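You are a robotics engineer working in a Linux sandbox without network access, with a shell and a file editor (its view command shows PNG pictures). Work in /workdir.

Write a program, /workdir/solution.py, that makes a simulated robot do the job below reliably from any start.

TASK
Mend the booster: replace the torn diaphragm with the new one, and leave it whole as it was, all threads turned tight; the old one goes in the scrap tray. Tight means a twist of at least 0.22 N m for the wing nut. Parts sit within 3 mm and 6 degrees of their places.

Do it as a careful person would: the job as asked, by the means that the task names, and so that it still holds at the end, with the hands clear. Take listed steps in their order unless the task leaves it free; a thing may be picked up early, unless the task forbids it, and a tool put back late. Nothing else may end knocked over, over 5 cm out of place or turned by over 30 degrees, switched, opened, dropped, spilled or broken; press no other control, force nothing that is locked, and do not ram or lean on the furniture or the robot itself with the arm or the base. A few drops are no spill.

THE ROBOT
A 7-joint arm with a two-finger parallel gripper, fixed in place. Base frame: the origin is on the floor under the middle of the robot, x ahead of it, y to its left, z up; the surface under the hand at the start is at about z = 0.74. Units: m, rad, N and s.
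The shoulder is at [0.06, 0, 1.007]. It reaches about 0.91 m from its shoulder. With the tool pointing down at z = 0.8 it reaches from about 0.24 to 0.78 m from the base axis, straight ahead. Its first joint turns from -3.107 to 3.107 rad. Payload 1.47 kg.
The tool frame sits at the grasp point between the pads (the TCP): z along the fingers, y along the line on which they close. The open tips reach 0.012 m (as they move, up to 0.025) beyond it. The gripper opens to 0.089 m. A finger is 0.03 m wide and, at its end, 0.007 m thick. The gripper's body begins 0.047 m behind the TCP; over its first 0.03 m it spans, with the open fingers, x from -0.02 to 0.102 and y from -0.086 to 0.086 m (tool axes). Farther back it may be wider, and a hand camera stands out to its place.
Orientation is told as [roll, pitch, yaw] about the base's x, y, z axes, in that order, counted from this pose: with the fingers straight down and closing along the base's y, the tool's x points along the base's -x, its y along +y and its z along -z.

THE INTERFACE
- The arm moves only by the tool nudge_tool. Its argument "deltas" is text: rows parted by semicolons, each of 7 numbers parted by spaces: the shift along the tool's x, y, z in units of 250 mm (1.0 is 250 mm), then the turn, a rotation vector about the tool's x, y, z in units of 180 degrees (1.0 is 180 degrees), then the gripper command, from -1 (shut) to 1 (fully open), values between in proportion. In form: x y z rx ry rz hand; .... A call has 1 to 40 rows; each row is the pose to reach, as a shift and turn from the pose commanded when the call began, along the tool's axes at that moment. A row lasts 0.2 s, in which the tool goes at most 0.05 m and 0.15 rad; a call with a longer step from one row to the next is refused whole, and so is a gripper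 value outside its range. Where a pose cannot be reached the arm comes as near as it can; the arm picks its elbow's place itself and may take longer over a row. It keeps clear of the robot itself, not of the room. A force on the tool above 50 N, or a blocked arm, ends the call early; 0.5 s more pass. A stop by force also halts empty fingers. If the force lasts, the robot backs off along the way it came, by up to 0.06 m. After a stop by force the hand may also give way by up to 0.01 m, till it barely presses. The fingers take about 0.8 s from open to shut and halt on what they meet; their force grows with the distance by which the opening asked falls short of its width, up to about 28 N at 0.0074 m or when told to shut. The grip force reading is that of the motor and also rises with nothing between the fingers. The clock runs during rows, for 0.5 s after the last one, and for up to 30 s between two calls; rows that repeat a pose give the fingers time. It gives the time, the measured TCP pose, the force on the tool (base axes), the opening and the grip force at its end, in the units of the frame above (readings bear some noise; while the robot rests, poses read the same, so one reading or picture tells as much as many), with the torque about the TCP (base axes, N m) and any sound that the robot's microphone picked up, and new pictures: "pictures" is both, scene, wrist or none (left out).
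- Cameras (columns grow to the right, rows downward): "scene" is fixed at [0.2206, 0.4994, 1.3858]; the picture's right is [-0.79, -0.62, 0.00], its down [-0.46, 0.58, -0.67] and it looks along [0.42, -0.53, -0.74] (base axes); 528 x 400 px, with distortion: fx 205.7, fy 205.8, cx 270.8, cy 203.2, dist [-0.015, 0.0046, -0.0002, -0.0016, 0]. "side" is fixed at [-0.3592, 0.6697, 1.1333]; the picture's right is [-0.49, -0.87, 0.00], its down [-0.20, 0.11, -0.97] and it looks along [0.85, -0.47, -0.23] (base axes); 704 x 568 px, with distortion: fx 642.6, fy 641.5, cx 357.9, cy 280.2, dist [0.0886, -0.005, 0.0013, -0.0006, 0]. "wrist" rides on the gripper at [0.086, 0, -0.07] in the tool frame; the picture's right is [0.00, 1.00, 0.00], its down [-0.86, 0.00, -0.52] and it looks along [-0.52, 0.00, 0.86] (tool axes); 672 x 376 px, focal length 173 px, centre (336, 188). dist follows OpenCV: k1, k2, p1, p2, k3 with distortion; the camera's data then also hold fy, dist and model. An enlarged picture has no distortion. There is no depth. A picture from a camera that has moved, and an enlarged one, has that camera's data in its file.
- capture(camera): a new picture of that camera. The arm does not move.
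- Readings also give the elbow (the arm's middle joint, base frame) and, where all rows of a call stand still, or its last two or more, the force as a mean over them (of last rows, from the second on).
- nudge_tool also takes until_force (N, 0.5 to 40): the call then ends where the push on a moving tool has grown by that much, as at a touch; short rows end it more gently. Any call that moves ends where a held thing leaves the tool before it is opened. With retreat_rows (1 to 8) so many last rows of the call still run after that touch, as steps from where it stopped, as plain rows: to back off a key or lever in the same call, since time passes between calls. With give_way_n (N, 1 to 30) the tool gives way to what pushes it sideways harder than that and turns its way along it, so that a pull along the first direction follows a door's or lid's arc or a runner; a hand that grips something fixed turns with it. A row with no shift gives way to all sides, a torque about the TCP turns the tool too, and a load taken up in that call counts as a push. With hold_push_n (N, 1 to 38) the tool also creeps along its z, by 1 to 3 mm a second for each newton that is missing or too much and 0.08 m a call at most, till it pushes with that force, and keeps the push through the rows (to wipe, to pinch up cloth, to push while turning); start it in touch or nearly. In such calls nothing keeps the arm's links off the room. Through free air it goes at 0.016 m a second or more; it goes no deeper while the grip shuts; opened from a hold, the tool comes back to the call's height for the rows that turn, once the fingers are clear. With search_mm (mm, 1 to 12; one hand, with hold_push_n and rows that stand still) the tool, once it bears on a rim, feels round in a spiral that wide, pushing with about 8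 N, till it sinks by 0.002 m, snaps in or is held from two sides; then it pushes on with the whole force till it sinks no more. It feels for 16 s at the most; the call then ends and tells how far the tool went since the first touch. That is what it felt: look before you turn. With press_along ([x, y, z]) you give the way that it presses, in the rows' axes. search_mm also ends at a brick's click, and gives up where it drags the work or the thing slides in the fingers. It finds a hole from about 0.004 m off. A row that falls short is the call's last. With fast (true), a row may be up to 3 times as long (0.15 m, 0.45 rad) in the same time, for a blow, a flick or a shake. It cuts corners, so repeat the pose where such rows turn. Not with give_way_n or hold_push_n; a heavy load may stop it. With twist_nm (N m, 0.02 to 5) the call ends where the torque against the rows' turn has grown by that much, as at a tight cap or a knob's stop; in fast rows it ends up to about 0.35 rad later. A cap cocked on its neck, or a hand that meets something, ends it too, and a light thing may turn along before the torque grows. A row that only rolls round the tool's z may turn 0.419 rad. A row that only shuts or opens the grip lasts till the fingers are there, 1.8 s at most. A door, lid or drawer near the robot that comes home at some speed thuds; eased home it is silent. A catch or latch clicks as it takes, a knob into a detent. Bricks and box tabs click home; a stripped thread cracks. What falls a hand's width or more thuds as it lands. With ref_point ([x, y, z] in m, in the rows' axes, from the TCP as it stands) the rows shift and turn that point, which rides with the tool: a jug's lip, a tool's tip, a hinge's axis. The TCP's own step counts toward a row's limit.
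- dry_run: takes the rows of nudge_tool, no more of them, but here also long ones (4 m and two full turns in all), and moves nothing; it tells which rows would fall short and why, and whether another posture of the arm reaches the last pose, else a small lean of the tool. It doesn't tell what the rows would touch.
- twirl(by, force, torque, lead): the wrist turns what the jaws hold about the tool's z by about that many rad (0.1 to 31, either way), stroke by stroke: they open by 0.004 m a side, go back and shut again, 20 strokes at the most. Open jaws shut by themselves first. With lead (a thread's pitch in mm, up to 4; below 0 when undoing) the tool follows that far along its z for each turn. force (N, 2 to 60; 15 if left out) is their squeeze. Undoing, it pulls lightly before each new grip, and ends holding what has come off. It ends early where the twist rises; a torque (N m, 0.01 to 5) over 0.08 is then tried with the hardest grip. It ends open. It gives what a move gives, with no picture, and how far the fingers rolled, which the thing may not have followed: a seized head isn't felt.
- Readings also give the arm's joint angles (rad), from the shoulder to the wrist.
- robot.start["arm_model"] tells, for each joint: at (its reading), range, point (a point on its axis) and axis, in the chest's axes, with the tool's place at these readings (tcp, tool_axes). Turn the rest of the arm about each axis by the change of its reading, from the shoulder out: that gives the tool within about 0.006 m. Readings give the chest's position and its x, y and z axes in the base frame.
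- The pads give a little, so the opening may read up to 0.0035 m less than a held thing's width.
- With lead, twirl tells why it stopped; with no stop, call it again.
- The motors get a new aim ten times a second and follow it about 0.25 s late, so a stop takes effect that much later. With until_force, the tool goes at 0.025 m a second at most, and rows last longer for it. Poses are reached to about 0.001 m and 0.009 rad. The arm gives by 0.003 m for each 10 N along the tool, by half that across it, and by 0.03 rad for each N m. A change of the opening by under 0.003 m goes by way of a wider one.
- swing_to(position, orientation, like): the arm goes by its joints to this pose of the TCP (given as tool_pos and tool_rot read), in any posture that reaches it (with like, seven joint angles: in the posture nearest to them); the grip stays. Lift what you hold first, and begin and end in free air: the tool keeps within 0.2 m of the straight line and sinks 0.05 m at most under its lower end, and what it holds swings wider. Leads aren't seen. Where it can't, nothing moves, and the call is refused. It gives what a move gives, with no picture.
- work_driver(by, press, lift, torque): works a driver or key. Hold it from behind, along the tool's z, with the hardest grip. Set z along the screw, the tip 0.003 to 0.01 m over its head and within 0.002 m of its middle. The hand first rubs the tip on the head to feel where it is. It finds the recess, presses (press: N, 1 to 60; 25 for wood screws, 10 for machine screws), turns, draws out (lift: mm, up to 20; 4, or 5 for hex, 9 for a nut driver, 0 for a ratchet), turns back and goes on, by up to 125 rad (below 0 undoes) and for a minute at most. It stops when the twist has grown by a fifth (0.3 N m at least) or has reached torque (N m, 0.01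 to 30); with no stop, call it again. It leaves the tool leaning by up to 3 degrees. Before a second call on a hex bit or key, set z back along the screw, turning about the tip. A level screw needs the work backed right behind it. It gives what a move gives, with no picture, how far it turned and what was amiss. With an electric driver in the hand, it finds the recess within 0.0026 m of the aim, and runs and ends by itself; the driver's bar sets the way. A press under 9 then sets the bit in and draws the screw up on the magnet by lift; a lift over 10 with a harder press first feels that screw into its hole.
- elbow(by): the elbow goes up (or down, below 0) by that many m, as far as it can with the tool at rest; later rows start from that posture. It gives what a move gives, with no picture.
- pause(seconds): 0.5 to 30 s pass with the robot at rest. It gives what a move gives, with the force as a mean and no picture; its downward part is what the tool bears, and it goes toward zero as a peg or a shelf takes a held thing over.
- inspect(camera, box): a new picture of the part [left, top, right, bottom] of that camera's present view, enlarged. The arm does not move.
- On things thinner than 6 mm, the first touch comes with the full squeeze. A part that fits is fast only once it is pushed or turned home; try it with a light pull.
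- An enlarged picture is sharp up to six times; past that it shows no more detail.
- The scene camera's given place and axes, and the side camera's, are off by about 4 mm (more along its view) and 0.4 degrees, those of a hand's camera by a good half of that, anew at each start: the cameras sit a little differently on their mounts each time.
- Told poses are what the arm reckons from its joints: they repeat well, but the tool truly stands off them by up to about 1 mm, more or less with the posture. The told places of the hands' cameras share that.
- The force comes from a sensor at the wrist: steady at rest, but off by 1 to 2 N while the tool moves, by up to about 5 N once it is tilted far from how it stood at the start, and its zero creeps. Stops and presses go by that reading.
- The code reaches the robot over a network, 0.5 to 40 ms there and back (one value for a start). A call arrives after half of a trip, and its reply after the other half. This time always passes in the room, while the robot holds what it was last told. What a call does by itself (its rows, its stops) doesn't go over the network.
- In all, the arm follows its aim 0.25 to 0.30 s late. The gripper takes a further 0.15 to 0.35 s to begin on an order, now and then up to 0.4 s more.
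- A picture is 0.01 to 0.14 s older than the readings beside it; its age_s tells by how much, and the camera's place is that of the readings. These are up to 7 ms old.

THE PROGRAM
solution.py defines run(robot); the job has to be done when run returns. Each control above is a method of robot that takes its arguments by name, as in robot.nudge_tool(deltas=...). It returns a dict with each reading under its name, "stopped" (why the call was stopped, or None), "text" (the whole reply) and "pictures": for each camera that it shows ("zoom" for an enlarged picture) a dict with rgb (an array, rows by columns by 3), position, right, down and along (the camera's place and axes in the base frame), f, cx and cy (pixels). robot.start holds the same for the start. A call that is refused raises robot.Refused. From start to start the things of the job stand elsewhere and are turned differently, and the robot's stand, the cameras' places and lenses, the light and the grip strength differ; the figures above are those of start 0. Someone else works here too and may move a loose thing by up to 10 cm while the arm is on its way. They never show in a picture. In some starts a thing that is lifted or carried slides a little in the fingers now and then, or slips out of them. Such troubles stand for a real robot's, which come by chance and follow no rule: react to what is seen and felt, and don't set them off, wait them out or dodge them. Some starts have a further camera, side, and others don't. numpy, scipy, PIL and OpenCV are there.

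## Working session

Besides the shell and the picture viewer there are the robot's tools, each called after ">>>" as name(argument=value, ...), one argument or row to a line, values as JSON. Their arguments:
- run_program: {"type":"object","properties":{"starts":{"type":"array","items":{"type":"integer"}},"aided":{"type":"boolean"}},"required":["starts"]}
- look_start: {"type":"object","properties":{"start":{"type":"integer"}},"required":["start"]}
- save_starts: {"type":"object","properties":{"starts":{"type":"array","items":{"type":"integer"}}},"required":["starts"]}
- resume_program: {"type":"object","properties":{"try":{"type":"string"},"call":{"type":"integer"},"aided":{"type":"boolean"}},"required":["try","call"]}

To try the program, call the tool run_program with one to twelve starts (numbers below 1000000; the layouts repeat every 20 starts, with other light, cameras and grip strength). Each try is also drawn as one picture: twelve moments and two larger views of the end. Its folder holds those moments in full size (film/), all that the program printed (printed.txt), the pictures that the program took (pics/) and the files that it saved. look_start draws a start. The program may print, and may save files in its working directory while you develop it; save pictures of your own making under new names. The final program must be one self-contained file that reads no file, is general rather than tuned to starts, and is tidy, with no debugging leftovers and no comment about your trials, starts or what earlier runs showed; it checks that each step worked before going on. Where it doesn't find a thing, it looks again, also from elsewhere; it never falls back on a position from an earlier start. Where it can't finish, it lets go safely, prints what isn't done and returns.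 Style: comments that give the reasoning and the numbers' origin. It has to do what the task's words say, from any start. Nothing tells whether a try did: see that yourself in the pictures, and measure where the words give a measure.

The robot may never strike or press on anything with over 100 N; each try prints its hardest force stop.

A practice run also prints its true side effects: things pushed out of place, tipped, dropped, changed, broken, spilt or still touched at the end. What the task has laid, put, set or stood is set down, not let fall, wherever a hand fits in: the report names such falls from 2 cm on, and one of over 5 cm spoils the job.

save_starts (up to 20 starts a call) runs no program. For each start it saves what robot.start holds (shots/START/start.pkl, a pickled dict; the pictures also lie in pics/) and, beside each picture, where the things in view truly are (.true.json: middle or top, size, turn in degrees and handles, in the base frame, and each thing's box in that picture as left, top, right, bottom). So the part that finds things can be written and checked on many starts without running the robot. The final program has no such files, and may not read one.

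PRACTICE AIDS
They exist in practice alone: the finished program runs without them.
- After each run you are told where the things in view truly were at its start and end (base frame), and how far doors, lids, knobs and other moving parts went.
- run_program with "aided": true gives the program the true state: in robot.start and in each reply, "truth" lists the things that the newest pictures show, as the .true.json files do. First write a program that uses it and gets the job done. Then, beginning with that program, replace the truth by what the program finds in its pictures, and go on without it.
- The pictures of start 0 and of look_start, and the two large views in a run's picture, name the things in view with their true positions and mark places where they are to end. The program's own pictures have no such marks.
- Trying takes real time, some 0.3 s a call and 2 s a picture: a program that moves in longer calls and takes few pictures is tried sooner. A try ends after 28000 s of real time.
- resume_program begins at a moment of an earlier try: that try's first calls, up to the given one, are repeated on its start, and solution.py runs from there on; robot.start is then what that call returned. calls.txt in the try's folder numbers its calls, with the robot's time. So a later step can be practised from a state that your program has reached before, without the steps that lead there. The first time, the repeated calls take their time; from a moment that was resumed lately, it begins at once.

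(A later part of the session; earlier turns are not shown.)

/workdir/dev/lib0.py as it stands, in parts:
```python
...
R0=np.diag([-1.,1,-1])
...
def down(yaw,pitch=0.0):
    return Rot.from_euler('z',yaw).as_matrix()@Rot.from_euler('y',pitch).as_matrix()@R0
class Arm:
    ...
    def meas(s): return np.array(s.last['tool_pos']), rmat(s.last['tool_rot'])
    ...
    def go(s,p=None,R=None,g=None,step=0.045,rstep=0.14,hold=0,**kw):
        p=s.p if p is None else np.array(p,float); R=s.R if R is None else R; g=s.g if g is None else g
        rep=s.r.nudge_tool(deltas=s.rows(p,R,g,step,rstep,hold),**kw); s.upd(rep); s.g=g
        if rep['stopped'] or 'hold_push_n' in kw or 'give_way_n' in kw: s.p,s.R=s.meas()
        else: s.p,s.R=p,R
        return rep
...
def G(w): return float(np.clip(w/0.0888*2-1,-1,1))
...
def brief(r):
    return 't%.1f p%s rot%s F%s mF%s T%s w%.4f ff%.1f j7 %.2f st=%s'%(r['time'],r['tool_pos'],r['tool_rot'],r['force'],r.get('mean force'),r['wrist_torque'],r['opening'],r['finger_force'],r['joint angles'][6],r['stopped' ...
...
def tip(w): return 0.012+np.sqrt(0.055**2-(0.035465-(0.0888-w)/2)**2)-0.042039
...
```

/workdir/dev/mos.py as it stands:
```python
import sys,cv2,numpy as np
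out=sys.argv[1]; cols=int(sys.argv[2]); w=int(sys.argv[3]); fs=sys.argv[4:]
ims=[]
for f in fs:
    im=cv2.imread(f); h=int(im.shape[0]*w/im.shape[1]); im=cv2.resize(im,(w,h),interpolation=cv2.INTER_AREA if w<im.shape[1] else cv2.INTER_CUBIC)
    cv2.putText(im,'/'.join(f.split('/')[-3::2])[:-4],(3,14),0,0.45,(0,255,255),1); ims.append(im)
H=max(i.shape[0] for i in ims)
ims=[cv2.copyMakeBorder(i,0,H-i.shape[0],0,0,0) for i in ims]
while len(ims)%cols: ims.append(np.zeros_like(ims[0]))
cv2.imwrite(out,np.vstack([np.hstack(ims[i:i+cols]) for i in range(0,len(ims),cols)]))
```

>>> run_program(
  starts=[0],
  aided=true,
)

```text
start 0: the program ran to its end; ended at 309 s after 162 calls; force stops 0; side effects: dp scrap was pushed out of place; dp scrap is still touched; picture: runs/005_start0/film.png
truly, at the start (base frame, m): diaphragm middle [0.189, 0.36, 0.749], turned 89.0 degrees; valve plate middle [0.364, 0.364, 0.837], turned -45.0 degrees; pump head middle [0.364, 0.364, 0.86], turned -45.0 degrees; clamp bar middle [0.364, 0.364, 0.881], turned -45.0 degrees; wing nut middle [0.339, 0.39, 0.897], turned -45.0 degrees; wing nut middle [0.39, 0.339, 0.897], turned -45.0 degrees; torn diaphragm middle [0.364, 0.364, 0.821], turned -45.0 degrees; scrap top [0.541, 0.202, 0.744], turned -45.0 degrees
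truly, at the end (base frame, m): diaphragm middle [0.189, 0.36, 0.749], turned 89.0 degrees; valve plate middle [0.222, 0.506, 0.747], turned -45.0 degrees; pump head middle [0.47, 0.074, 0.756], turned -45.0 degrees; clamp bar middle [0.377, 0.153, 0.745], turned -45.0 degrees; wing nut middle [0.266, 0.265, 0.751], turned 117.0 degrees; wing nut middle [0.307, 0.223, 0.751], turned 117.0 degrees; torn diaphragm middle [0.25, 0.298, 0.808], turned -45.0 degrees; scrap top [0.25, 0.298, 0.799], turned -45.0 degrees; scrap tray middle [0.25, 0.298, 0.807], turned -45.0 degrees; leaflet middle [0.613, 0.52, 0.873], turned -57.0 degrees
 0.0] w0.0717 ff0.1 j7 -1.40 st=None
dia t283.2 p[0.3634, 0.3639, 0.8419] rot[-0.003, 0.004, -0.784] F[0.4, 0.0, 0.2] mF[0.12, 0.02, 0.31] T[0.03, 0.06, 0.01] w0.0519 ff27.9 j7 -1.40 st=None
  inhand t284.2 p[0.3634, 0.3639, 0.8419] rot[-0.003, 0.004, -0.784] F[0.1, -0.1, 0.4] mF[0.05, 0.0, 0.3] T[0.02, 0.03, 0.0] w0.0519 ff27.6 j7 -1.40 st=None [('diaphragm', [0.189, 0.36, 0.749], 89.0, 0), ('valve plate', [0.222, 0.506, 0.747], -45.0, 0), ('pump head', [0.47, 0.074, 0.756], -45.0, 0), ('clamp bar', [0.377, 0.153, 0.745], -45.0, 0), ('wing nut', [0.266, 0.265, 0.751], 117.0, 0), ('wing nut', [0.307, 0.223, 0.751], 117.0, 0), ('torn diaphragm', [0.364, 0.364, 0.821], -45.0, 0), ('scrap tray', [0.541, 0.202, 0.752], -45.0, 0)]
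dia lift t288.7 p[0.3634, 0.3638, 0.9402] rot[-0.003, 0.004, -0.784] F[0.1, 0.0, -0.6] mFNone T[0.0, 0.02, -0.01] w0.0519 ff27.5 j7 -1.47 st=None
  inhand t289.6 p[0.3633, 0.3638, 0.9399] rot[-0.003, 0.004, -0.784] F[0.1, -0.1, -0.3] mF[0.02, -0.03, -0.33] T[0.01, 0.02, -0.01] w0.0519 ff27.7 j7 -1.47 st=None [('diaphragm', [0.189, 0.36, 0.749], 89.0, 0), ('valve plate', [0.222, 0.506, 0.747], -45.0, 0), ('pump head', [0.47, 0.074, 0.756], -45.0, 0), ('clamp bar', [0.377, 0.153, 0.745], -45.0, 0), ('wing nut', [0.266, 0.265, 0.751], 117.0, 0), ('wing nut', [0.307, 0.223, 0.751], 117.0, 0), ('torn diaphragm', [0.364, 0.364, 0.919], -45.0, 0), ('scrap tray', [0.541, 0.202, 0.752], -45.0, 0)]
  place t296.8 p[0.5404, 0.2013, 0.7741] rot[0.002, 0.0, -0.787] F[0.3, 0.1, 0.3] mFNone T[0.01, 0.03, 0.0] w0.0519 ff27.6 j7 -1.88 st=stopped in row 9: the force on the tool changed by as much as was asked; the commanded pose now lies on the row's line, as far along as the tool got [stopped in row 9: the force on the tool changed by as much as was asked; the commanded pose now lies on the row's line, as far along as the tool got]
[('diaphragm', [0.189, 0.36, 0.749], 89.0, 0), ('valve plate', [0.222, 0.506, 0.747], -45.0, 0), ('pump head', [0.47, 0.074, 0.756], -45.0, 0), ('clamp bar', [0.377, 0.153, 0.745], -45.0, 0), ('wing nut', [0.266, 0.265, 0.751], 117.0, 0), ('wing nut', [0.307, 0.223, 0.751], 117.0, 0), ('torn diaphragm', [0.602, 0.14, 0.804], -45.0, 0), ('scrap tray', [0.602, 0.14, 0.803], -45.0, 0), ('black plug', [0.67, -0.012, 0.746], 45.0, 90), ('red plug', [0.613, -0.054, 0.746], 45.0, 90), ('brown plug', [0.751, -0.044, 0.746], 45.0, 90), ('yellow plug', [0.709, -0.1, 0.746], 45.0, 90), ('blue plug', [0.652, -0.143, 0.746], 45.0, 90)]
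```

```bash
cd /workdir; d=$(ls -d runs/* | tail -1); cut -c1-170 $d/printed.txt; ls $d/pics/*zoom*.png | xargs -n1 basename | tr '\n' ' '; tail -1 $d/calls.txt
```

```text
0 t11.9 p[0.3375, 0.3905, 0.9134] rot[-0.002, 0.004, -0.779] F[-3.6, 1.8, 0.4] mF[-3.53, 2.2, 0.33] T[0.16, 0.19, -0.04] w0.0144 ff28.1 j7 -1.44 st=None
1 t18.7 p[0.3372, 0.3907, 0.9138] rot[-0.002, 0.002, -0.78] F[-3.6, 1.8, 0.6] mF[-3.59, 1.67, 0.5] T[0.0, 0.03, -0.03] w0.0144 ff28.0 j7 -1.43 st=None
11 t83.6 p[0.3372, 0.3907, 0.9193] rot[-0.002, 0.002, -0.78] F[-3.4, 1.0, 0.9] mF[-3.44, 1.11, 0.81] T[0.05, -0.01, -0.01] w0.0144 ff27.9 j7 -1.39 st=None
  pull t84.8 p[0.3372, 0.3907, 0.9193] rot[-0.003, 0.002, -0.778] F[-1.2, 4.0, -6.4] mF[-1.13, 4.09, -6.21] T[0.14, -0.04, 0.02] w0.0144 ff27.8 j7 -1.39 st=None
12 t92.0 p[0.3382, 0.39, 0.9194] rot[-0.005, 0.002, -0.78] F[-2.7, 1.1, -0.1] mF[-2.74, 1.01, -0.01] T[0.01, 0.08, 0.0] w0.0144 ff27.7 j7 -1.38 st=None
  pull t93.2 p[0.3381, 0.3897, 0.9234] rot[-0.005, 0.001, -0.785] F[-2.0, 1.4, -0.8] mF[-1.9, 1.6, -1.01] T[0.02, 0.08, 0.0] w0.0144 ff27.6 j7 -1.38 st=None
  inhand t94.9 p[0.3393, 0.3897, 0.9498] rot[-0.003, 0.0, -0.787] F[0.0, 0.1, -0.1] mF[0.15, -0.13, -0.1] T[-0.01, 0.01, 0.0] w0.0144 ff28.0 j7 -1.39 st=None [('diaphragm
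  place t99.8 p[0.266, 0.265, 0.7669] rot[-0.003, -0.002, -0.789] F[0.2, 0.0, 0.3] mFNone T[-0.02, 0.01, -0.01] w0.0144 ff27.6 j7 -1.43 st=stopped in row 7: the force on 
[('diaphragm', [0.189, 0.36, 0.749], 89.0, 0), ('valve plate', [0.364, 0.364, 0.837], -45.0, 0), ('pump head', [0.364, 0.364, 0.86], -45.0, 0), ('clamp bar', [0.364, 0.36
0 t113.4 p[0.389, 0.3391, 0.914] rot[0.0, 0.002, -0.782] F[0.0, -0.3, 0.1] mF[-0.02, -0.24, 0.1] T[0.06, 0.0, 0.0] w0.0144 ff27.4 j7 -1.54 st=None
1 t119.6 p[0.3893, 0.3389, 0.9152] rot[-0.002, 0.002, -0.782] F[1.3, -2.1, 0.4] mF[1.5, -2.21, 0.12] T[0.0, -0.04, -0.03] w0.0144 ff27.9 j7 -1.54 st=None
11 t184.7 p[0.3894, 0.3386, 0.9198] rot[-0.002, 0.0, -0.782] F[1.3, -1.9, 0.4] mF[1.67, -1.88, 0.26] T[-0.03, -0.04, -0.02] w0.0144 ff27.4 j7 -1.53 st=None
  pull t185.9 p[0.3894, 0.3386, 0.9198] rot[0.0, 0.0, -0.782] F[4.0, 0.2, -7.2] mF[4.0, 0.24, -6.86] T[0.1, -0.11, -0.01] w0.0144 ff28.0 j7 -1.54 st=None
12 t193.1 p[0.3884, 0.3391, 0.9199] rot[0.002, -0.004, -0.778] F[0.1, 0.0, -0.3] mF[0.21, -0.01, 0.14] T[0.01, 0.03, 0.0] w0.0144 ff28.1 j7 -1.53 st=None
  pull t194.2 p[0.3883, 0.3389, 0.9239] rot[0.002, -0.004, -0.78] F[0.3, 0.1, 0.0] mF[0.13, 0.1, 0.1] T[-0.01, 0.05, 0.0] w0.0144 ff27.0 j7 -1.53 st=None
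  inhand t196.0 p[0.3885, 0.339, 0.9501] rot[0.002, -0.004, -0.78] F[0.3, -0.3, 0.4] mF[0.3, -0.04, 0.3] T[0.05, 0.05, 0.0] w0.0144 ff28.2 j7 -1.55 st=None [('diaphragm',
  place t200.8 p[0.3069, 0.2232, 0.7681] rot[0.002, -0.006, -0.78] F[0.3, -0.1, 0.8] mFNone T[0.02, 0.01, 0.0] w0.0144 ff27.2 j7 -1.62 st=stopped in row 7: the force on t
[('diaphragm', [0.189, 0.36, 0.749], 89.0, 0), ('valve plate', [0.364, 0.364, 0.837], -45.0, 0), ('pump head', [0.364, 0.364, 0.86], -45.0, 0), ('clamp bar', [0.364, 0.36
bar t211.0 p[0.3652, 0.3636, 0.9025] rot[0.002, 0.005, -0.787] F[0.5, 0.3, 0.2] mFNone T[-0.03, 0.09, 0.0] w0.0396 ff0.1 j7 -1.45 st=None
bar t212.7 p[0.3652, 0.3636, 0.9024] rot[0.002, 0.005, -0.787] F[0.2, 0.1, 0.6] mF[0.28, 0.13, 0.33] T[0.0, 0.03, 0.0] w0.0201 ff27.8 j7 -1.45 st=None
  inhand t213.7 p[0.3652, 0.3635, 0.9024] rot[0.002, 0.005, -0.787] F[0.6, 0.1, 0.2] mF[0.28, 0.12, 0.3] T[-0.01, 0.08, 0.0] w0.0201 ff27.8 j7 -1.45 st=None [('diaphragm'
bar lift t215.7 p[0.3653, 0.3635, 0.9365] rot[0.002, 0.005, -0.787] F[0.4, 0.4, -0.5] mFNone T[-0.06, 0.08, 0.01] w0.0201 ff27.7 j7 -1.47 st=None
  inhand t216.6 p[0.3652, 0.3635, 0.9362] rot[0.002, 0.005, -0.787] F[0.1, 0.0, -0.1] mF[0.2, 0.37, -0.42] T[0.0, 0.02, 0.01] w0.0201 ff28.0 j7 -1.47 st=None [('diaphragm
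  place t221.7 p[0.3782, 0.1525, 0.7665] rot[0.002, 0.005, -0.787] F[-0.3, -0.5, 0.6] mFNone T[0.04, -0.05, -0.01] w0.0201 ff27.9 j7 -1.90 st=stopped in row 7: the force 
[('diaphragm', [0.189, 0.36, 0.749], 89.0, 0), ('valve plate', [0.364, 0.364, 0.837], -45.0, 0), ('pump head', [0.364, 0.364, 0.86], -45.0, 0), ('clamp bar', [0.377, 0.15
head t232.0 p[0.3643, 0.3639, 0.8928] rot[0.0, -0.002, -0.785] F[0.5, 0.0, 0.4] mFNone T[0.02, 0.07, 0.0] w0.0459 ff0.2 j7 -1.44 st=None
head t233.5 p[0.3643, 0.3638, 0.8928] rot[0.0, -0.002, -0.785] F[0.1, -0.1, 0.0] mF[0.11, -0.16, 0.15] T[0.05, 0.02, 0.0] w0.0279 ff28.3 j7 -1.44 st=None
  inhand t234.5 p[0.3643, 0.3638, 0.8928] rot[0.0, -0.002, -0.785] F[0.1, -0.1, 0.1] mF[0.13, -0.2, 0.16] T[0.04, 0.02, 0.01] w0.0279 ff28.3 j7 -1.44 st=None [('diaphragm
head lift t237.7 p[0.3647, 0.364, 0.9589] rot[0.0, -0.002, -0.787] F[-0.1, -0.3, -0.6] mFNone T[0.04, -0.01, 0.01] w0.0279 ff28.1 j7 -1.47 st=None
  inhand t238.7 p[0.3647, 0.3641, 0.9587] rot[0.0, -0.002, -0.785] F[0.0, -0.2, -0.6] mF[-0.08, -0.1, -0.67] T[0.03, 0.0, 0.0] w0.0279 ff27.8 j7 -1.47 st=None [('diaphrag
  place t245.8 p[0.4705, 0.0737, 0.7889] rot[0.002, -0.002, -0.787] F[0.2, -0.4, 0.6] mFNone T[0.06, 0.02, 0.0] w0.0279 ff28.2 j7 -2.17 st=stopped in row 8: the force on 
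[('diaphragm', [0.189, 0.36, 0.749], 89.0, 0), ('valve plate', [0.364, 0.364, 0.837], -45.0, 0), ('pump head', [0.47, 0.074, 0.756], -45.0, 0), ('clamp bar', [0.377, 0.15
plate t256.6 p[0.3638, 0.3644, 0.854] rot[-0.003, 0.0, -0.785] F[0.3, 0.0, 0.1] mFNone T[0.0, 0.06, 0.0] w0.0720 ff0.0 j7 -1.41 st=None
plate t258.4 p[0.3639, 0.3643, 0.8542] rot[-0.003, 0.0, -0.785] F[0.3, -0.1, 0.2] mF[0.5, 0.02, 0.23] T[0.01, 0.06, 0.0] w0.0519 ff27.9 j7 -1.41 st=None
  inhand t259.3 p[0.3639, 0.3643, 0.8542] rot[-0.003, 0.0, -0.785] F[0.5, -0.4, 0.1] mF[0.5, -0.05, 0.18] T[0.05, 0.09, 0.0] w0.0519 ff27.7 j7 -1.41 st=None [('diaphragm'
plate lift t263.1 p[0.364, 0.3645, 0.9348] rot[-0.003, 0.0, -0.785] F[0.1, -0.2, -0.6] mFNone T[0.03, 0.02, 0.0] w0.0519 ff27.7 j7 -1.46 st=None
  inhand t264.1 p[0.364, 0.3646, 0.9344] rot[-0.003, 0.0, -0.785] F[-0.2, -0.2, -0.2] mF[-0.06, 0.01, -0.45] T[0.03, -0.03, 0.0] w0.0519 ff27.9 j7 -1.46 st=None [('diaphr
  place t269.7 p[0.222, 0.5061, 0.7643] rot[-0.003, 0.001, -0.784] F[0.1, 0.0, 0.4] mFNone T[0.0, 0.03, 0.0] w0.0519 ff27.7 j7 -0.86 st=stopped in row 9: the force on the
[('diaphragm', [0.189, 0.36, 0.749], 89.0, 0), ('valve plate', [0.222, 0.506, 0.747], -45.0, 0), ('pump head', [0.47, 0.074, 0.756], -45.0, 0), ('clamp bar', [0.377, 0.15
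dia t281.4 p[0.3634, 0.364, 0.8418] rot[-0.003, 0.004, -0.784] F[0.5, -0.2, 0.2] mFNone T[0.03, 0.07, 0.0] w0.0717 ff0.1 j7 -1.40 st=None
dia t283.2 p[0.3634, 0.3639, 0.8419] rot[-0.003, 0.004, -0.784] F[0.4, 0.0, 0.2] mF[0.12, 0.02, 0.31] T[0.03, 0.06, 0.01] w0.0519 ff27.9 j7 -1.40 st=None
  inhand t284.2 p[0.3634, 0.3639, 0.8419] rot[-0.003, 0.004, -0.784] F[0.1, -0.1, 0.4] mF[0.05, 0.0, 0.3] T[0.02, 0.03, 0.0] w0.0519 ff27.6 j7 -1.40 st=None [('diaphragm'
dia lift t288.7 p[0.3634, 0.3638, 0.9402] rot[-0.003, 0.004, -0.784] F[0.1, 0.0, -0.6] mFNone T[0.0, 0.02, -0.01] w0.0519 ff27.5 j7 -1.47 st=None
  inhand t289.6 p[0.3633, 0.3638, 0.9399] rot[-0.003, 0.004, -0.784] F[0.1, -0.1, -0.3] mF[0.02, -0.03, -0.33] T[0.01, 0.02, -0.01] w0.0519 ff27.7 j7 -1.47 st=None [('dia
  place t296.8 p[0.5404, 0.2013, 0.7741] rot[0.002, 0.0, -0.787] F[0.3, 0.1, 0.3] mFNone T[0.01, 0.03, 0.0] w0.0519 ff27.6 j7 -1.88 st=stopped in row 9: the force on the 
[('diaphragm', [0.189, 0.36, 0.749], 89.0, 0), ('valve plate', [0.222, 0.506, 0.747], -45.0, 0), ('pump head', [0.47, 0.074, 0.756], -45.0, 0), ('clamp bar', [0.377, 0.15
003_zoom.png 038_zoom.png 047_zoom.png 077_zoom.png 085_zoom.png 088_zoom.png 090_zoom.png 091_zoom.png 092_zoom.png 097_zoom.png 101_zoom.png 102_zoom.png 109_zoom.png 113_zoom.png 115_zoom.png 116_zoom.png 117_zoom.png 122_zoom.png 125_zoom.png 126_zoom.png 134_zoom.png 137_zoom.png 139_zoom.png 140_zoom.png 142_zoom.png 147_zoom.png 150_zoom.png 151_zoom.png 159_zoom.png 162_zoom.png 164_zoom.png 165_zoom.png 166_zoom.png 172_zoom.png 175_zoom.png 176_zoom.png 184_zoom.png 187_zoom.png 189_zoom.png 190_zoom.png 191_zoom.png 194_zoom.png 162 308.7 s inspect
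```

```bash
cd /workdir; p=runs/005_start0/pics; python3 dev/mos.py v/a.png 3 640 $p/{003,038,047,090,101,109,115,125,134,137,139,150,159,164,175,184,189,194}_zoom.png; python3 dev/mos.py v/b.png 4 480 $p/{092,102,117,126,142,151,166,176}_zoom.png
```

```text
(no output)
```

View /workdir/v/a.png

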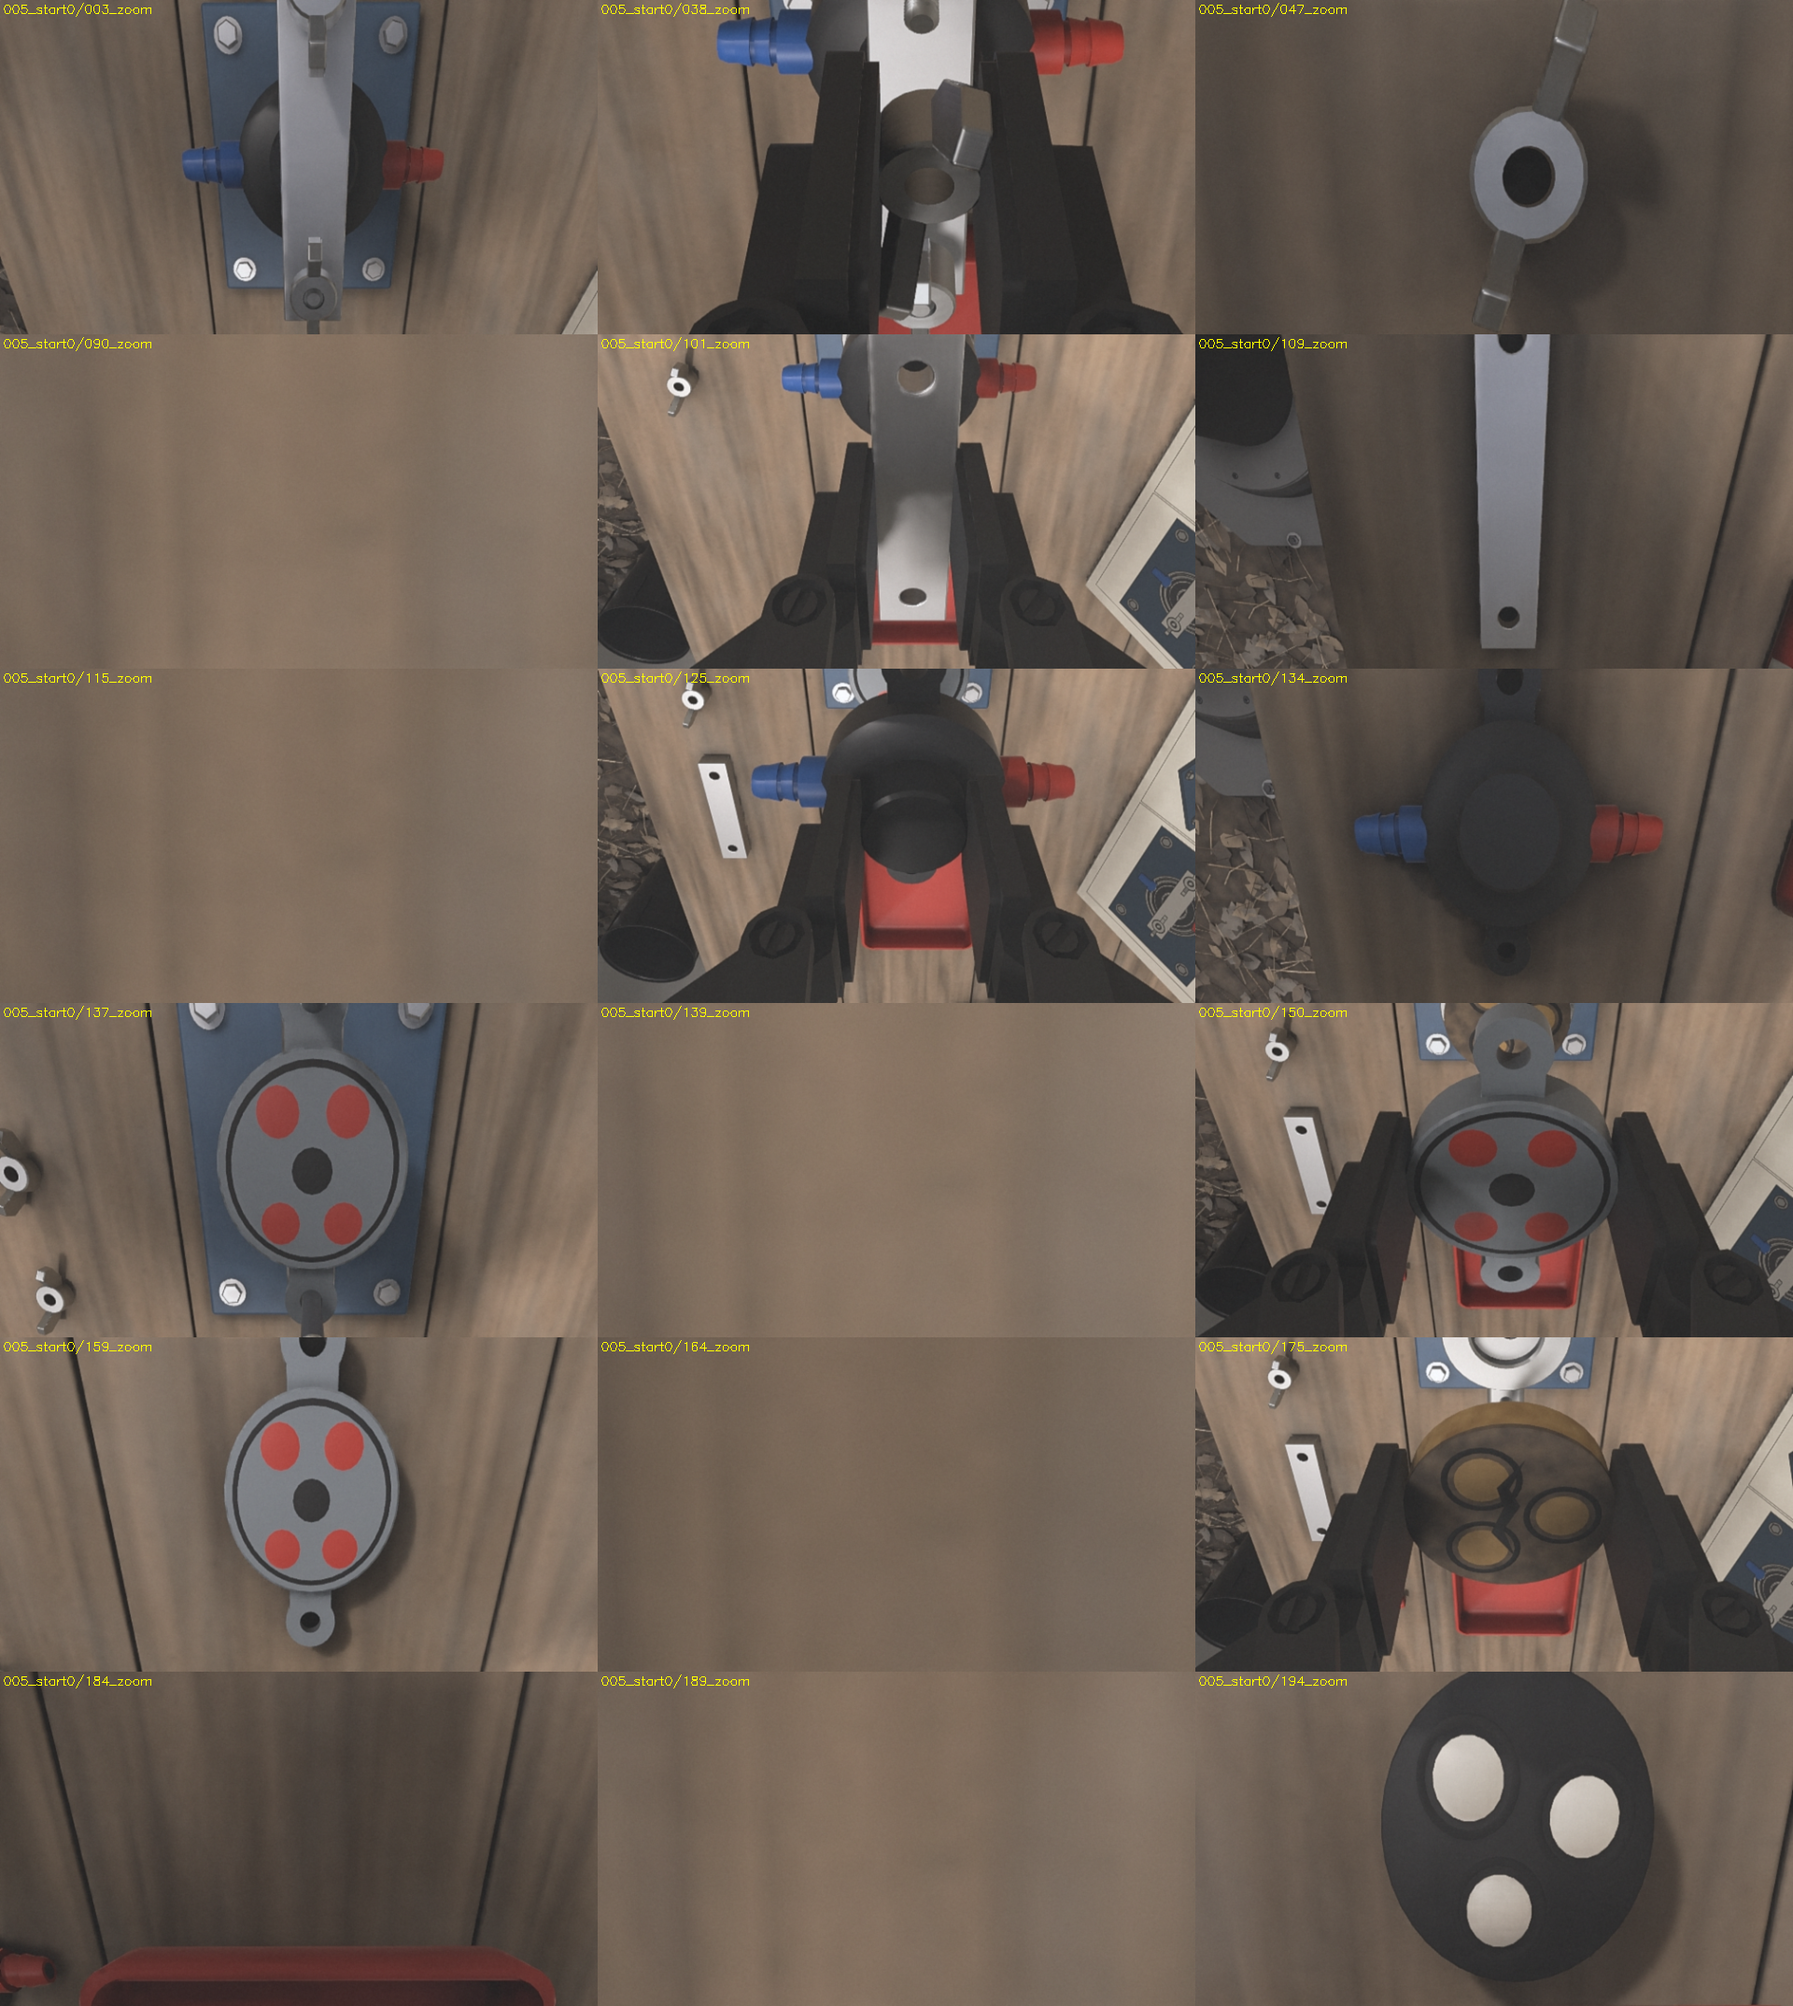

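View /workdir/v/b.png

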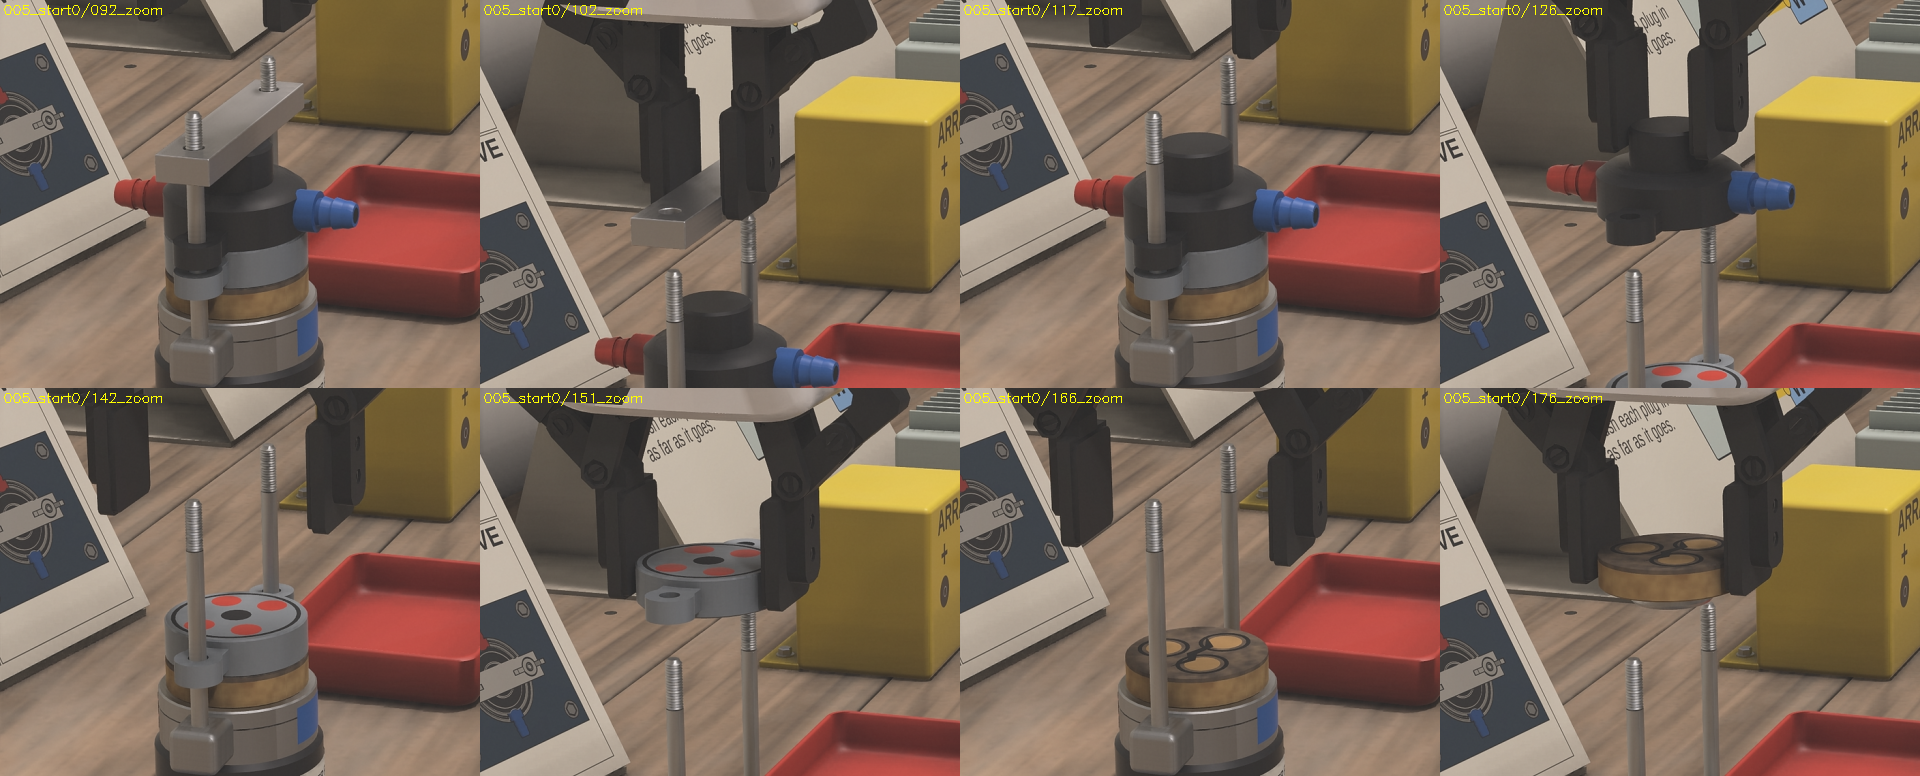

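```bash
cd /workdir
cat > dev/viz.py <<'EOF'
import json,cv2,numpy as np
def load(f):
    p={k:(np.array(v) if isinstance(v,list) else v) for k,v in json.load(open(f[:-4]+'.json')).items()}; p['rgb']=cv2.imread(f)[:,:,::-1].copy(); return p
def proj(pic,P):
    d=P-pic['position']; z=np.maximum(d@pic['along'],1e-3)
    return pic['cx']+pic['f']*(d@pic['right'])/z,pic['cy']+pic.get('fy',pic['f'])*(d@pic['down'])/z
def plane(pic,c,u,n,ru,rn,res,grid=0.005,gain=1.0):
    U,N=np.meshgrid(np.arange(-ru,ru,res),np.arange(rn,-rn,-res)); x,y=proj(pic,np.array(c)+U[...,None]*u+N[...,None]*n)
    im=cv2.remap(pic['rgb'],x.astype('f4'),y.astype('f4'),cv2.INTER_CUBIC)[:,:,::-1]
    im=(255*np.clip(im/255.*gain,0,1)**0.8).astype('u1').copy()
    for k in range(-60,61):
        for j in range(-60,61): cv2.circle(im,(int(round((k*grid+ru)/res)),int(round((rn-j*grid)/res))),3 if k==0==j else (1 if k%2==0==j%2 else 0),(0,255,255),-1)
    return im
EOF
cat > dev/m1.py <<'EOF'
import sys; sys.path.insert(0,'dev')
from viz import *
p='runs/005_start0/pics/%03d_zoom.png'
u=np.array([1,-1,0])/2**.5; n=np.array([1,1,0])/2**.5
ims=[plane(load(p%k),c,u,n,0.055,0.05,0.0002,gain=g) for k,c,g in[(47,(0.266,0.265,0.752),1.5),(109,(0.3773,0.1533,0.75),1.3),(134,(0.470,0.074,0.752),3),(159,(0.222,0.506,0.754),1.2),(194,(0.189,0.36,0.758),1.5),(3,(0.364,0.3644,0.745),1.3)]]
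cv2.imwrite('v/a.png',np.vstack([np.hstack(ims[:3]),np.hstack(ims[3:])]))
EOF
python3 dev/m1.py
```

```text
(no output)
```

View /workdir/v/a.png

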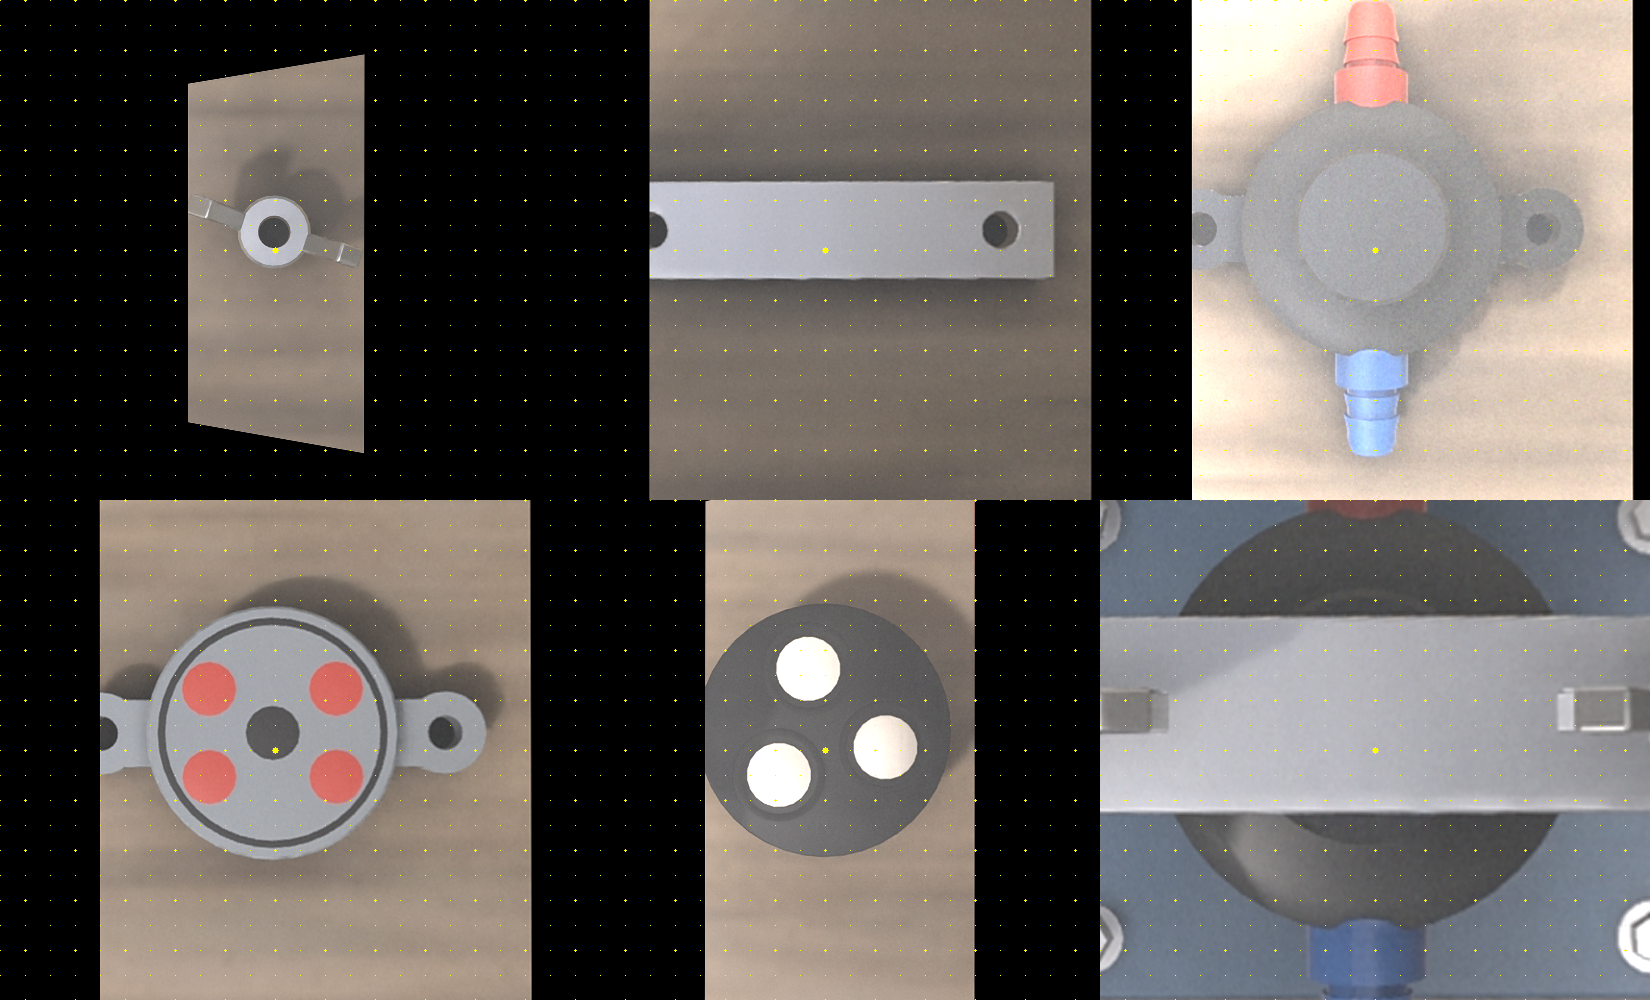

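```bash
cd /workdir; grep -n " 296.8 s" runs/005_start0/calls.txt; cat >> dev/lib0.py <<'EOF'
def zoom_pts(robot,pic,P,cam='wrist'):
    uv=proj(pic,np.array(P)); H,W=pic['rgb'].shape[:2]; lo=uv.min(0); hi=uv.max(0)
    return robot.inspect(camera=cam,box=[int(max(0,lo[0])),int(max(0,lo[1])),int(min(W,hi[0])),int(min(H,hi[1]))])
def ball(P,r): return np.array(P)+r*np.vstack([np.eye(3),-np.eye(3)])
def wristpic(a):
    p,R=a.meas(); return dict(position=p+R@np.array([0.086,0,-0.07]),right=R@[0,1,0],down=R@[-0.8568,0,-0.5156],along=R@[-0.5156,0,0.8568],f=173.,cx=336.,cy=188.,rgb=np.zeros((376,672,1)))
def look(a,P,r): return zoom_pts(a.r,wristpic(a),ball(P,r))
EOF
cat > dev/e5.py <<'EOF'
def run(robot):
    a=Arm(robot); a.g=-1
    C=np.array([0.3640,0.3644,0.]); psi=-np.pi/4; u=np.array([np.cos(psi),np.sin(psi),0]); n=np.array([-u[1],u[0],0])
    W=lambda x,y,z:C+x*u+y*n+z*Z
    a.go(g=G(0.059)); a.go(a.p+Z*0.2,down(psi))
    def to(P,yaw):
        y0=Rot.from_matrix(a.R@R0).as_euler('xyz')[2]; y0=(y0+1.5*np.pi+0.3)%(2*np.pi)-1.5*np.pi-0.3
        if abs(yaw-y0)>2: a.go(R=down((y0+yaw)/2))
        a.go(P,down(yaw),hold=1)
    a.go(g=1)
    # empty pump
    for yaw,off,z in((psi,0,0.96),(psi,0.086,0.97),(psi-np.pi/2,0,0.96),(psi-np.pi,0,0.96),(psi-np.pi,-0.086,0.97)):
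        to(W(off,0,z),yaw); look(a,W(0,0,0.85),0.075); look(a,W(0,0,0.76),0.09)
    for nm,(x,y),z,r in(('tray',(0.24,0.01),0.76,0.08),('head',(0.28,-0.13),0.756,0.055),('bar',(0.16,-0.14),0.745,0.055),('nut',(0.06,-0.14),0.751,0.022),('dia',(-0.121,-0.127),0.749,0.035),('plate',(-0.2,0.0),0.747,0.055)):
        for yaw,off,zz in((psi,0.086,0.83),(psi,-0.04,0.81),(psi-np.pi,0,0.82),(psi+np.pi/2-0.35,-0.04,0.81)):
            if nm in('nut','dia') and yaw==psi+np.pi/2-0.35: yaw=psi+np.pi/2-0.32
            d=np.array([np.cos(yaw),np.sin(yaw),0]); P=W(x,y,zz+(0.05 if nm=='tray' else 0))+off*d
            a.go([a.p[0],a.p[1],0.95]); to([P[0],P[1],0.95],yaw); a.go(P,hold=1)
            look(a,W(x,y,z),r); print(nm,brief(a.last))
    a.go([a.p[0],a.p[1],0.97]); to(W(0,-0.1,0.97),psi)
    side=np.array([-0.3592,0.6697,1.1333]); d=a.p-side; az=np.arctan2(d[1],d[0])
    for yaw,g in((az,1),(az,-1),(az-np.pi/2,-1)):
        a.g=g; to([a.p[0],a.p[1],1.05],yaw); r=a.go(hold=3); print(brief(r)); robot.inspect(camera='side',box=[230,0,500,250])
    to(W(0,-0.1,1.1),psi+np.pi/2-0.35); a.go(g=1,pictures='wrist')
    to(W(0.1,-0.1,1.1),psi); a.go(pictures='wrist')
EOF
cat dev/lib0.py dev/e5.py > solution.py
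```

```text
148:148 296.8 s nudge_tool
```

>>> resume_program(
  try="runs/005_start0",
  call=148,
  aided=true,
)

```text
start 0: the program ran to its end; ended at 515 s after 143 calls; force stops 0; side effects: none; picture: runs/006_start0/film.png
truly, at the start (base frame, m): diaphragm middle [0.189, 0.36, 0.749], turned 89.0 degrees; valve plate middle [0.364, 0.364, 0.837], turned -45.0 degrees; pump head middle [0.364, 0.364, 0.86], turned -45.0 degrees; clamp bar middle [0.364, 0.364, 0.881], turned -45.0 degrees; wing nut middle [0.339, 0.39, 0.897], turned -45.0 degrees; wing nut middle [0.39, 0.339, 0.897], turned -45.0 degrees; torn diaphragm middle [0.364, 0.364, 0.821], turned -45.0 degrees; scrap top [0.541, 0.202, 0.744], turned -45.0 degrees
truly, at the end (base frame, m): diaphragm middle [0.189, 0.36, 0.749], turned 89.0 degrees; valve plate middle [0.222, 0.506, 0.747], turned -45.0 degrees; pump head middle [0.47, 0.074, 0.756], turned -45.0 degrees; clamp bar middle [0.377, 0.153, 0.745], turned -45.0 degrees; wing nut middle [0.266, 0.265, 0.751], turned 117.0 degrees; wing nut middle [0.307, 0.223, 0.751], turned 117.0 degrees; torn diaphragm middle [0.54, 0.201, 0.753], turned -45.0 degrees; scrap top [0.541, 0.202, 0.744], turned -45.0 degrees; scrap tray middle [0.541, 0.202, 0.752], turned -45.0 degrees
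1801, 0.8098] rot[-0.005, 0.0, -0.785] F[0.6, 0.7, 0.2] mFNone T[-0.1, 0.09, 0.0] w0.0888 ff0.1 j7 -1.62 st=None
bar t391.2 p[0.3783, 0.1522, 0.8196] rot[0.002, -0.004, 2.361] F[0.4, 0.2, 0.3] mFNone T[-0.03, 0.05, 0.0] w0.0888 ff0.0 j7 1.25 st=None
bar t401.7 p[0.3421, 0.1356, 0.8099] rot[0.0, 0.002, 0.438] F[0.3, 0.2, 0.0] mFNone T[-0.02, 0.05, 0.0] w0.0888 ff0.2 j7 -2.57 st=None
nut t407.0 p[0.3688, 0.1617, 0.8303] rot[-0.004, 0.0, -0.786] F[0.0, 0.1, 0.2] mFNone T[-0.01, 0.0, 0.0] w0.0888 ff0.0 j7 -1.65 st=None
nut t411.1 p[0.2795, 0.2511, 0.8099] rot[-0.004, -0.002, -0.785] F[0.2, 0.1, 0.2] mFNone T[0.0, 0.03, 0.0] w0.0888 ff0.0 j7 -1.37 st=None
nut t420.0 p[0.3078, 0.2224, 0.8199] rot[0.002, -0.002, 2.353] F[0.3, 0.3, 0.3] mFNone T[-0.04, 0.04, 0.0] w0.0888 ff0.1 j7 1.52 st=None
nut t430.6 p[0.2719, 0.2047, 0.8102] rot[0.002, 0.002, 0.463] F[0.3, 0.4, 0.1] mFNone T[-0.05, 0.04, 0.0] w0.0888 ff0.0 j7 -2.36 st=None
dia t436.0 p[0.2503, 0.2988, 0.8308] rot[-0.002, -0.002, -0.784] F[0.7, -0.2, 0.3] mFNone T[0.04, 0.1, 0.0] w0.0888 ff0.2 j7 -1.25 st=None
dia t440.3 p[0.1614, 0.3882, 0.8104] rot[-0.003, 0.001, -0.785] F[0.3, 0.1, -0.2] mFNone T[0.0, 0.05, 0.0] w0.0888 ff0.0 j7 -1.07 st=None
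dia t449.3 p[0.1888, 0.3599, 0.8208] rot[0.004, -0.002, 2.358] F[0.1, 0.6, 0.5] mFNone T[-0.05, 0.01, 0.0] w0.0888 ff0.1 j7 2.01 st=None
dia t459.8 p[0.1534, 0.3419, 0.8101] rot[-0.002, 0.0, 0.464] F[0.6, 0.1, 0.3] mFNone T[-0.01, 0.09, -0.01] w0.0888 ff0.0 j7 -2.20 st=None
plate t465.2 p[0.2845, 0.4445, 0.83] rot[-0.005, 0.002, -0.787] F[0.8, 0.3, -0.3] mFNone T[-0.03, 0.11, -0.01] w0.0888 ff0.0 j7 -1.47 st=None
plate t470.3 p[0.1947, 0.5338, 0.8108] rot[-0.005, 0.002, -0.787] F[0.6, 0.1, 0.2] mFNone T[-0.01, 0.08, -0.01] w0.0888 ff0.0 j7 -1.28 st=None
plate t479.2 p[0.2232, 0.5054, 0.8209] rot[0.004, -0.002, 2.358] F[0.6, -0.1, -0.2] mFNone T[0.03, 0.1, -0.01] w0.0888 ff0.0 j7 1.56 st=None
plate t490.0 p[0.1864, 0.4887, 0.811] rot[0.0, 0.002, 0.435] F[0.7, 0.1, 0.1] mFNone T[0.01, 0.12, 0.01] w0.0888 ff0.1 j7 -2.44 st=None
t496.5 p[0.2942, 0.2935, 1.0507] rot[-0.004, 0.005, -0.52] F[0.6, 0.1, -0.2] mF[0.44, -0.13, -0.04] T[0.0, 0.09, -0.01] w0.0888 ff0.1 j7 -1.49 st=None
t499.9 p[0.2941, 0.2935, 1.0507] rot[-0.004, 0.005, -0.52] F[0.6, 0.1, 0.1] mF[0.55, -0.01, 0.04] T[0.0, 0.08, -0.01] w0.0000 ff23.1 j7 -1.49 st=None
t504.4 p[0.2946, 0.294, 1.0507] rot[-0.004, -0.002, -2.093] F[0.2, -0.1, 0.0] mF[0.36, -0.04, -0.09] T[0.02, 0.04, 0.0] w0.0000 ff22.4 j7 -0.02 st=None
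```

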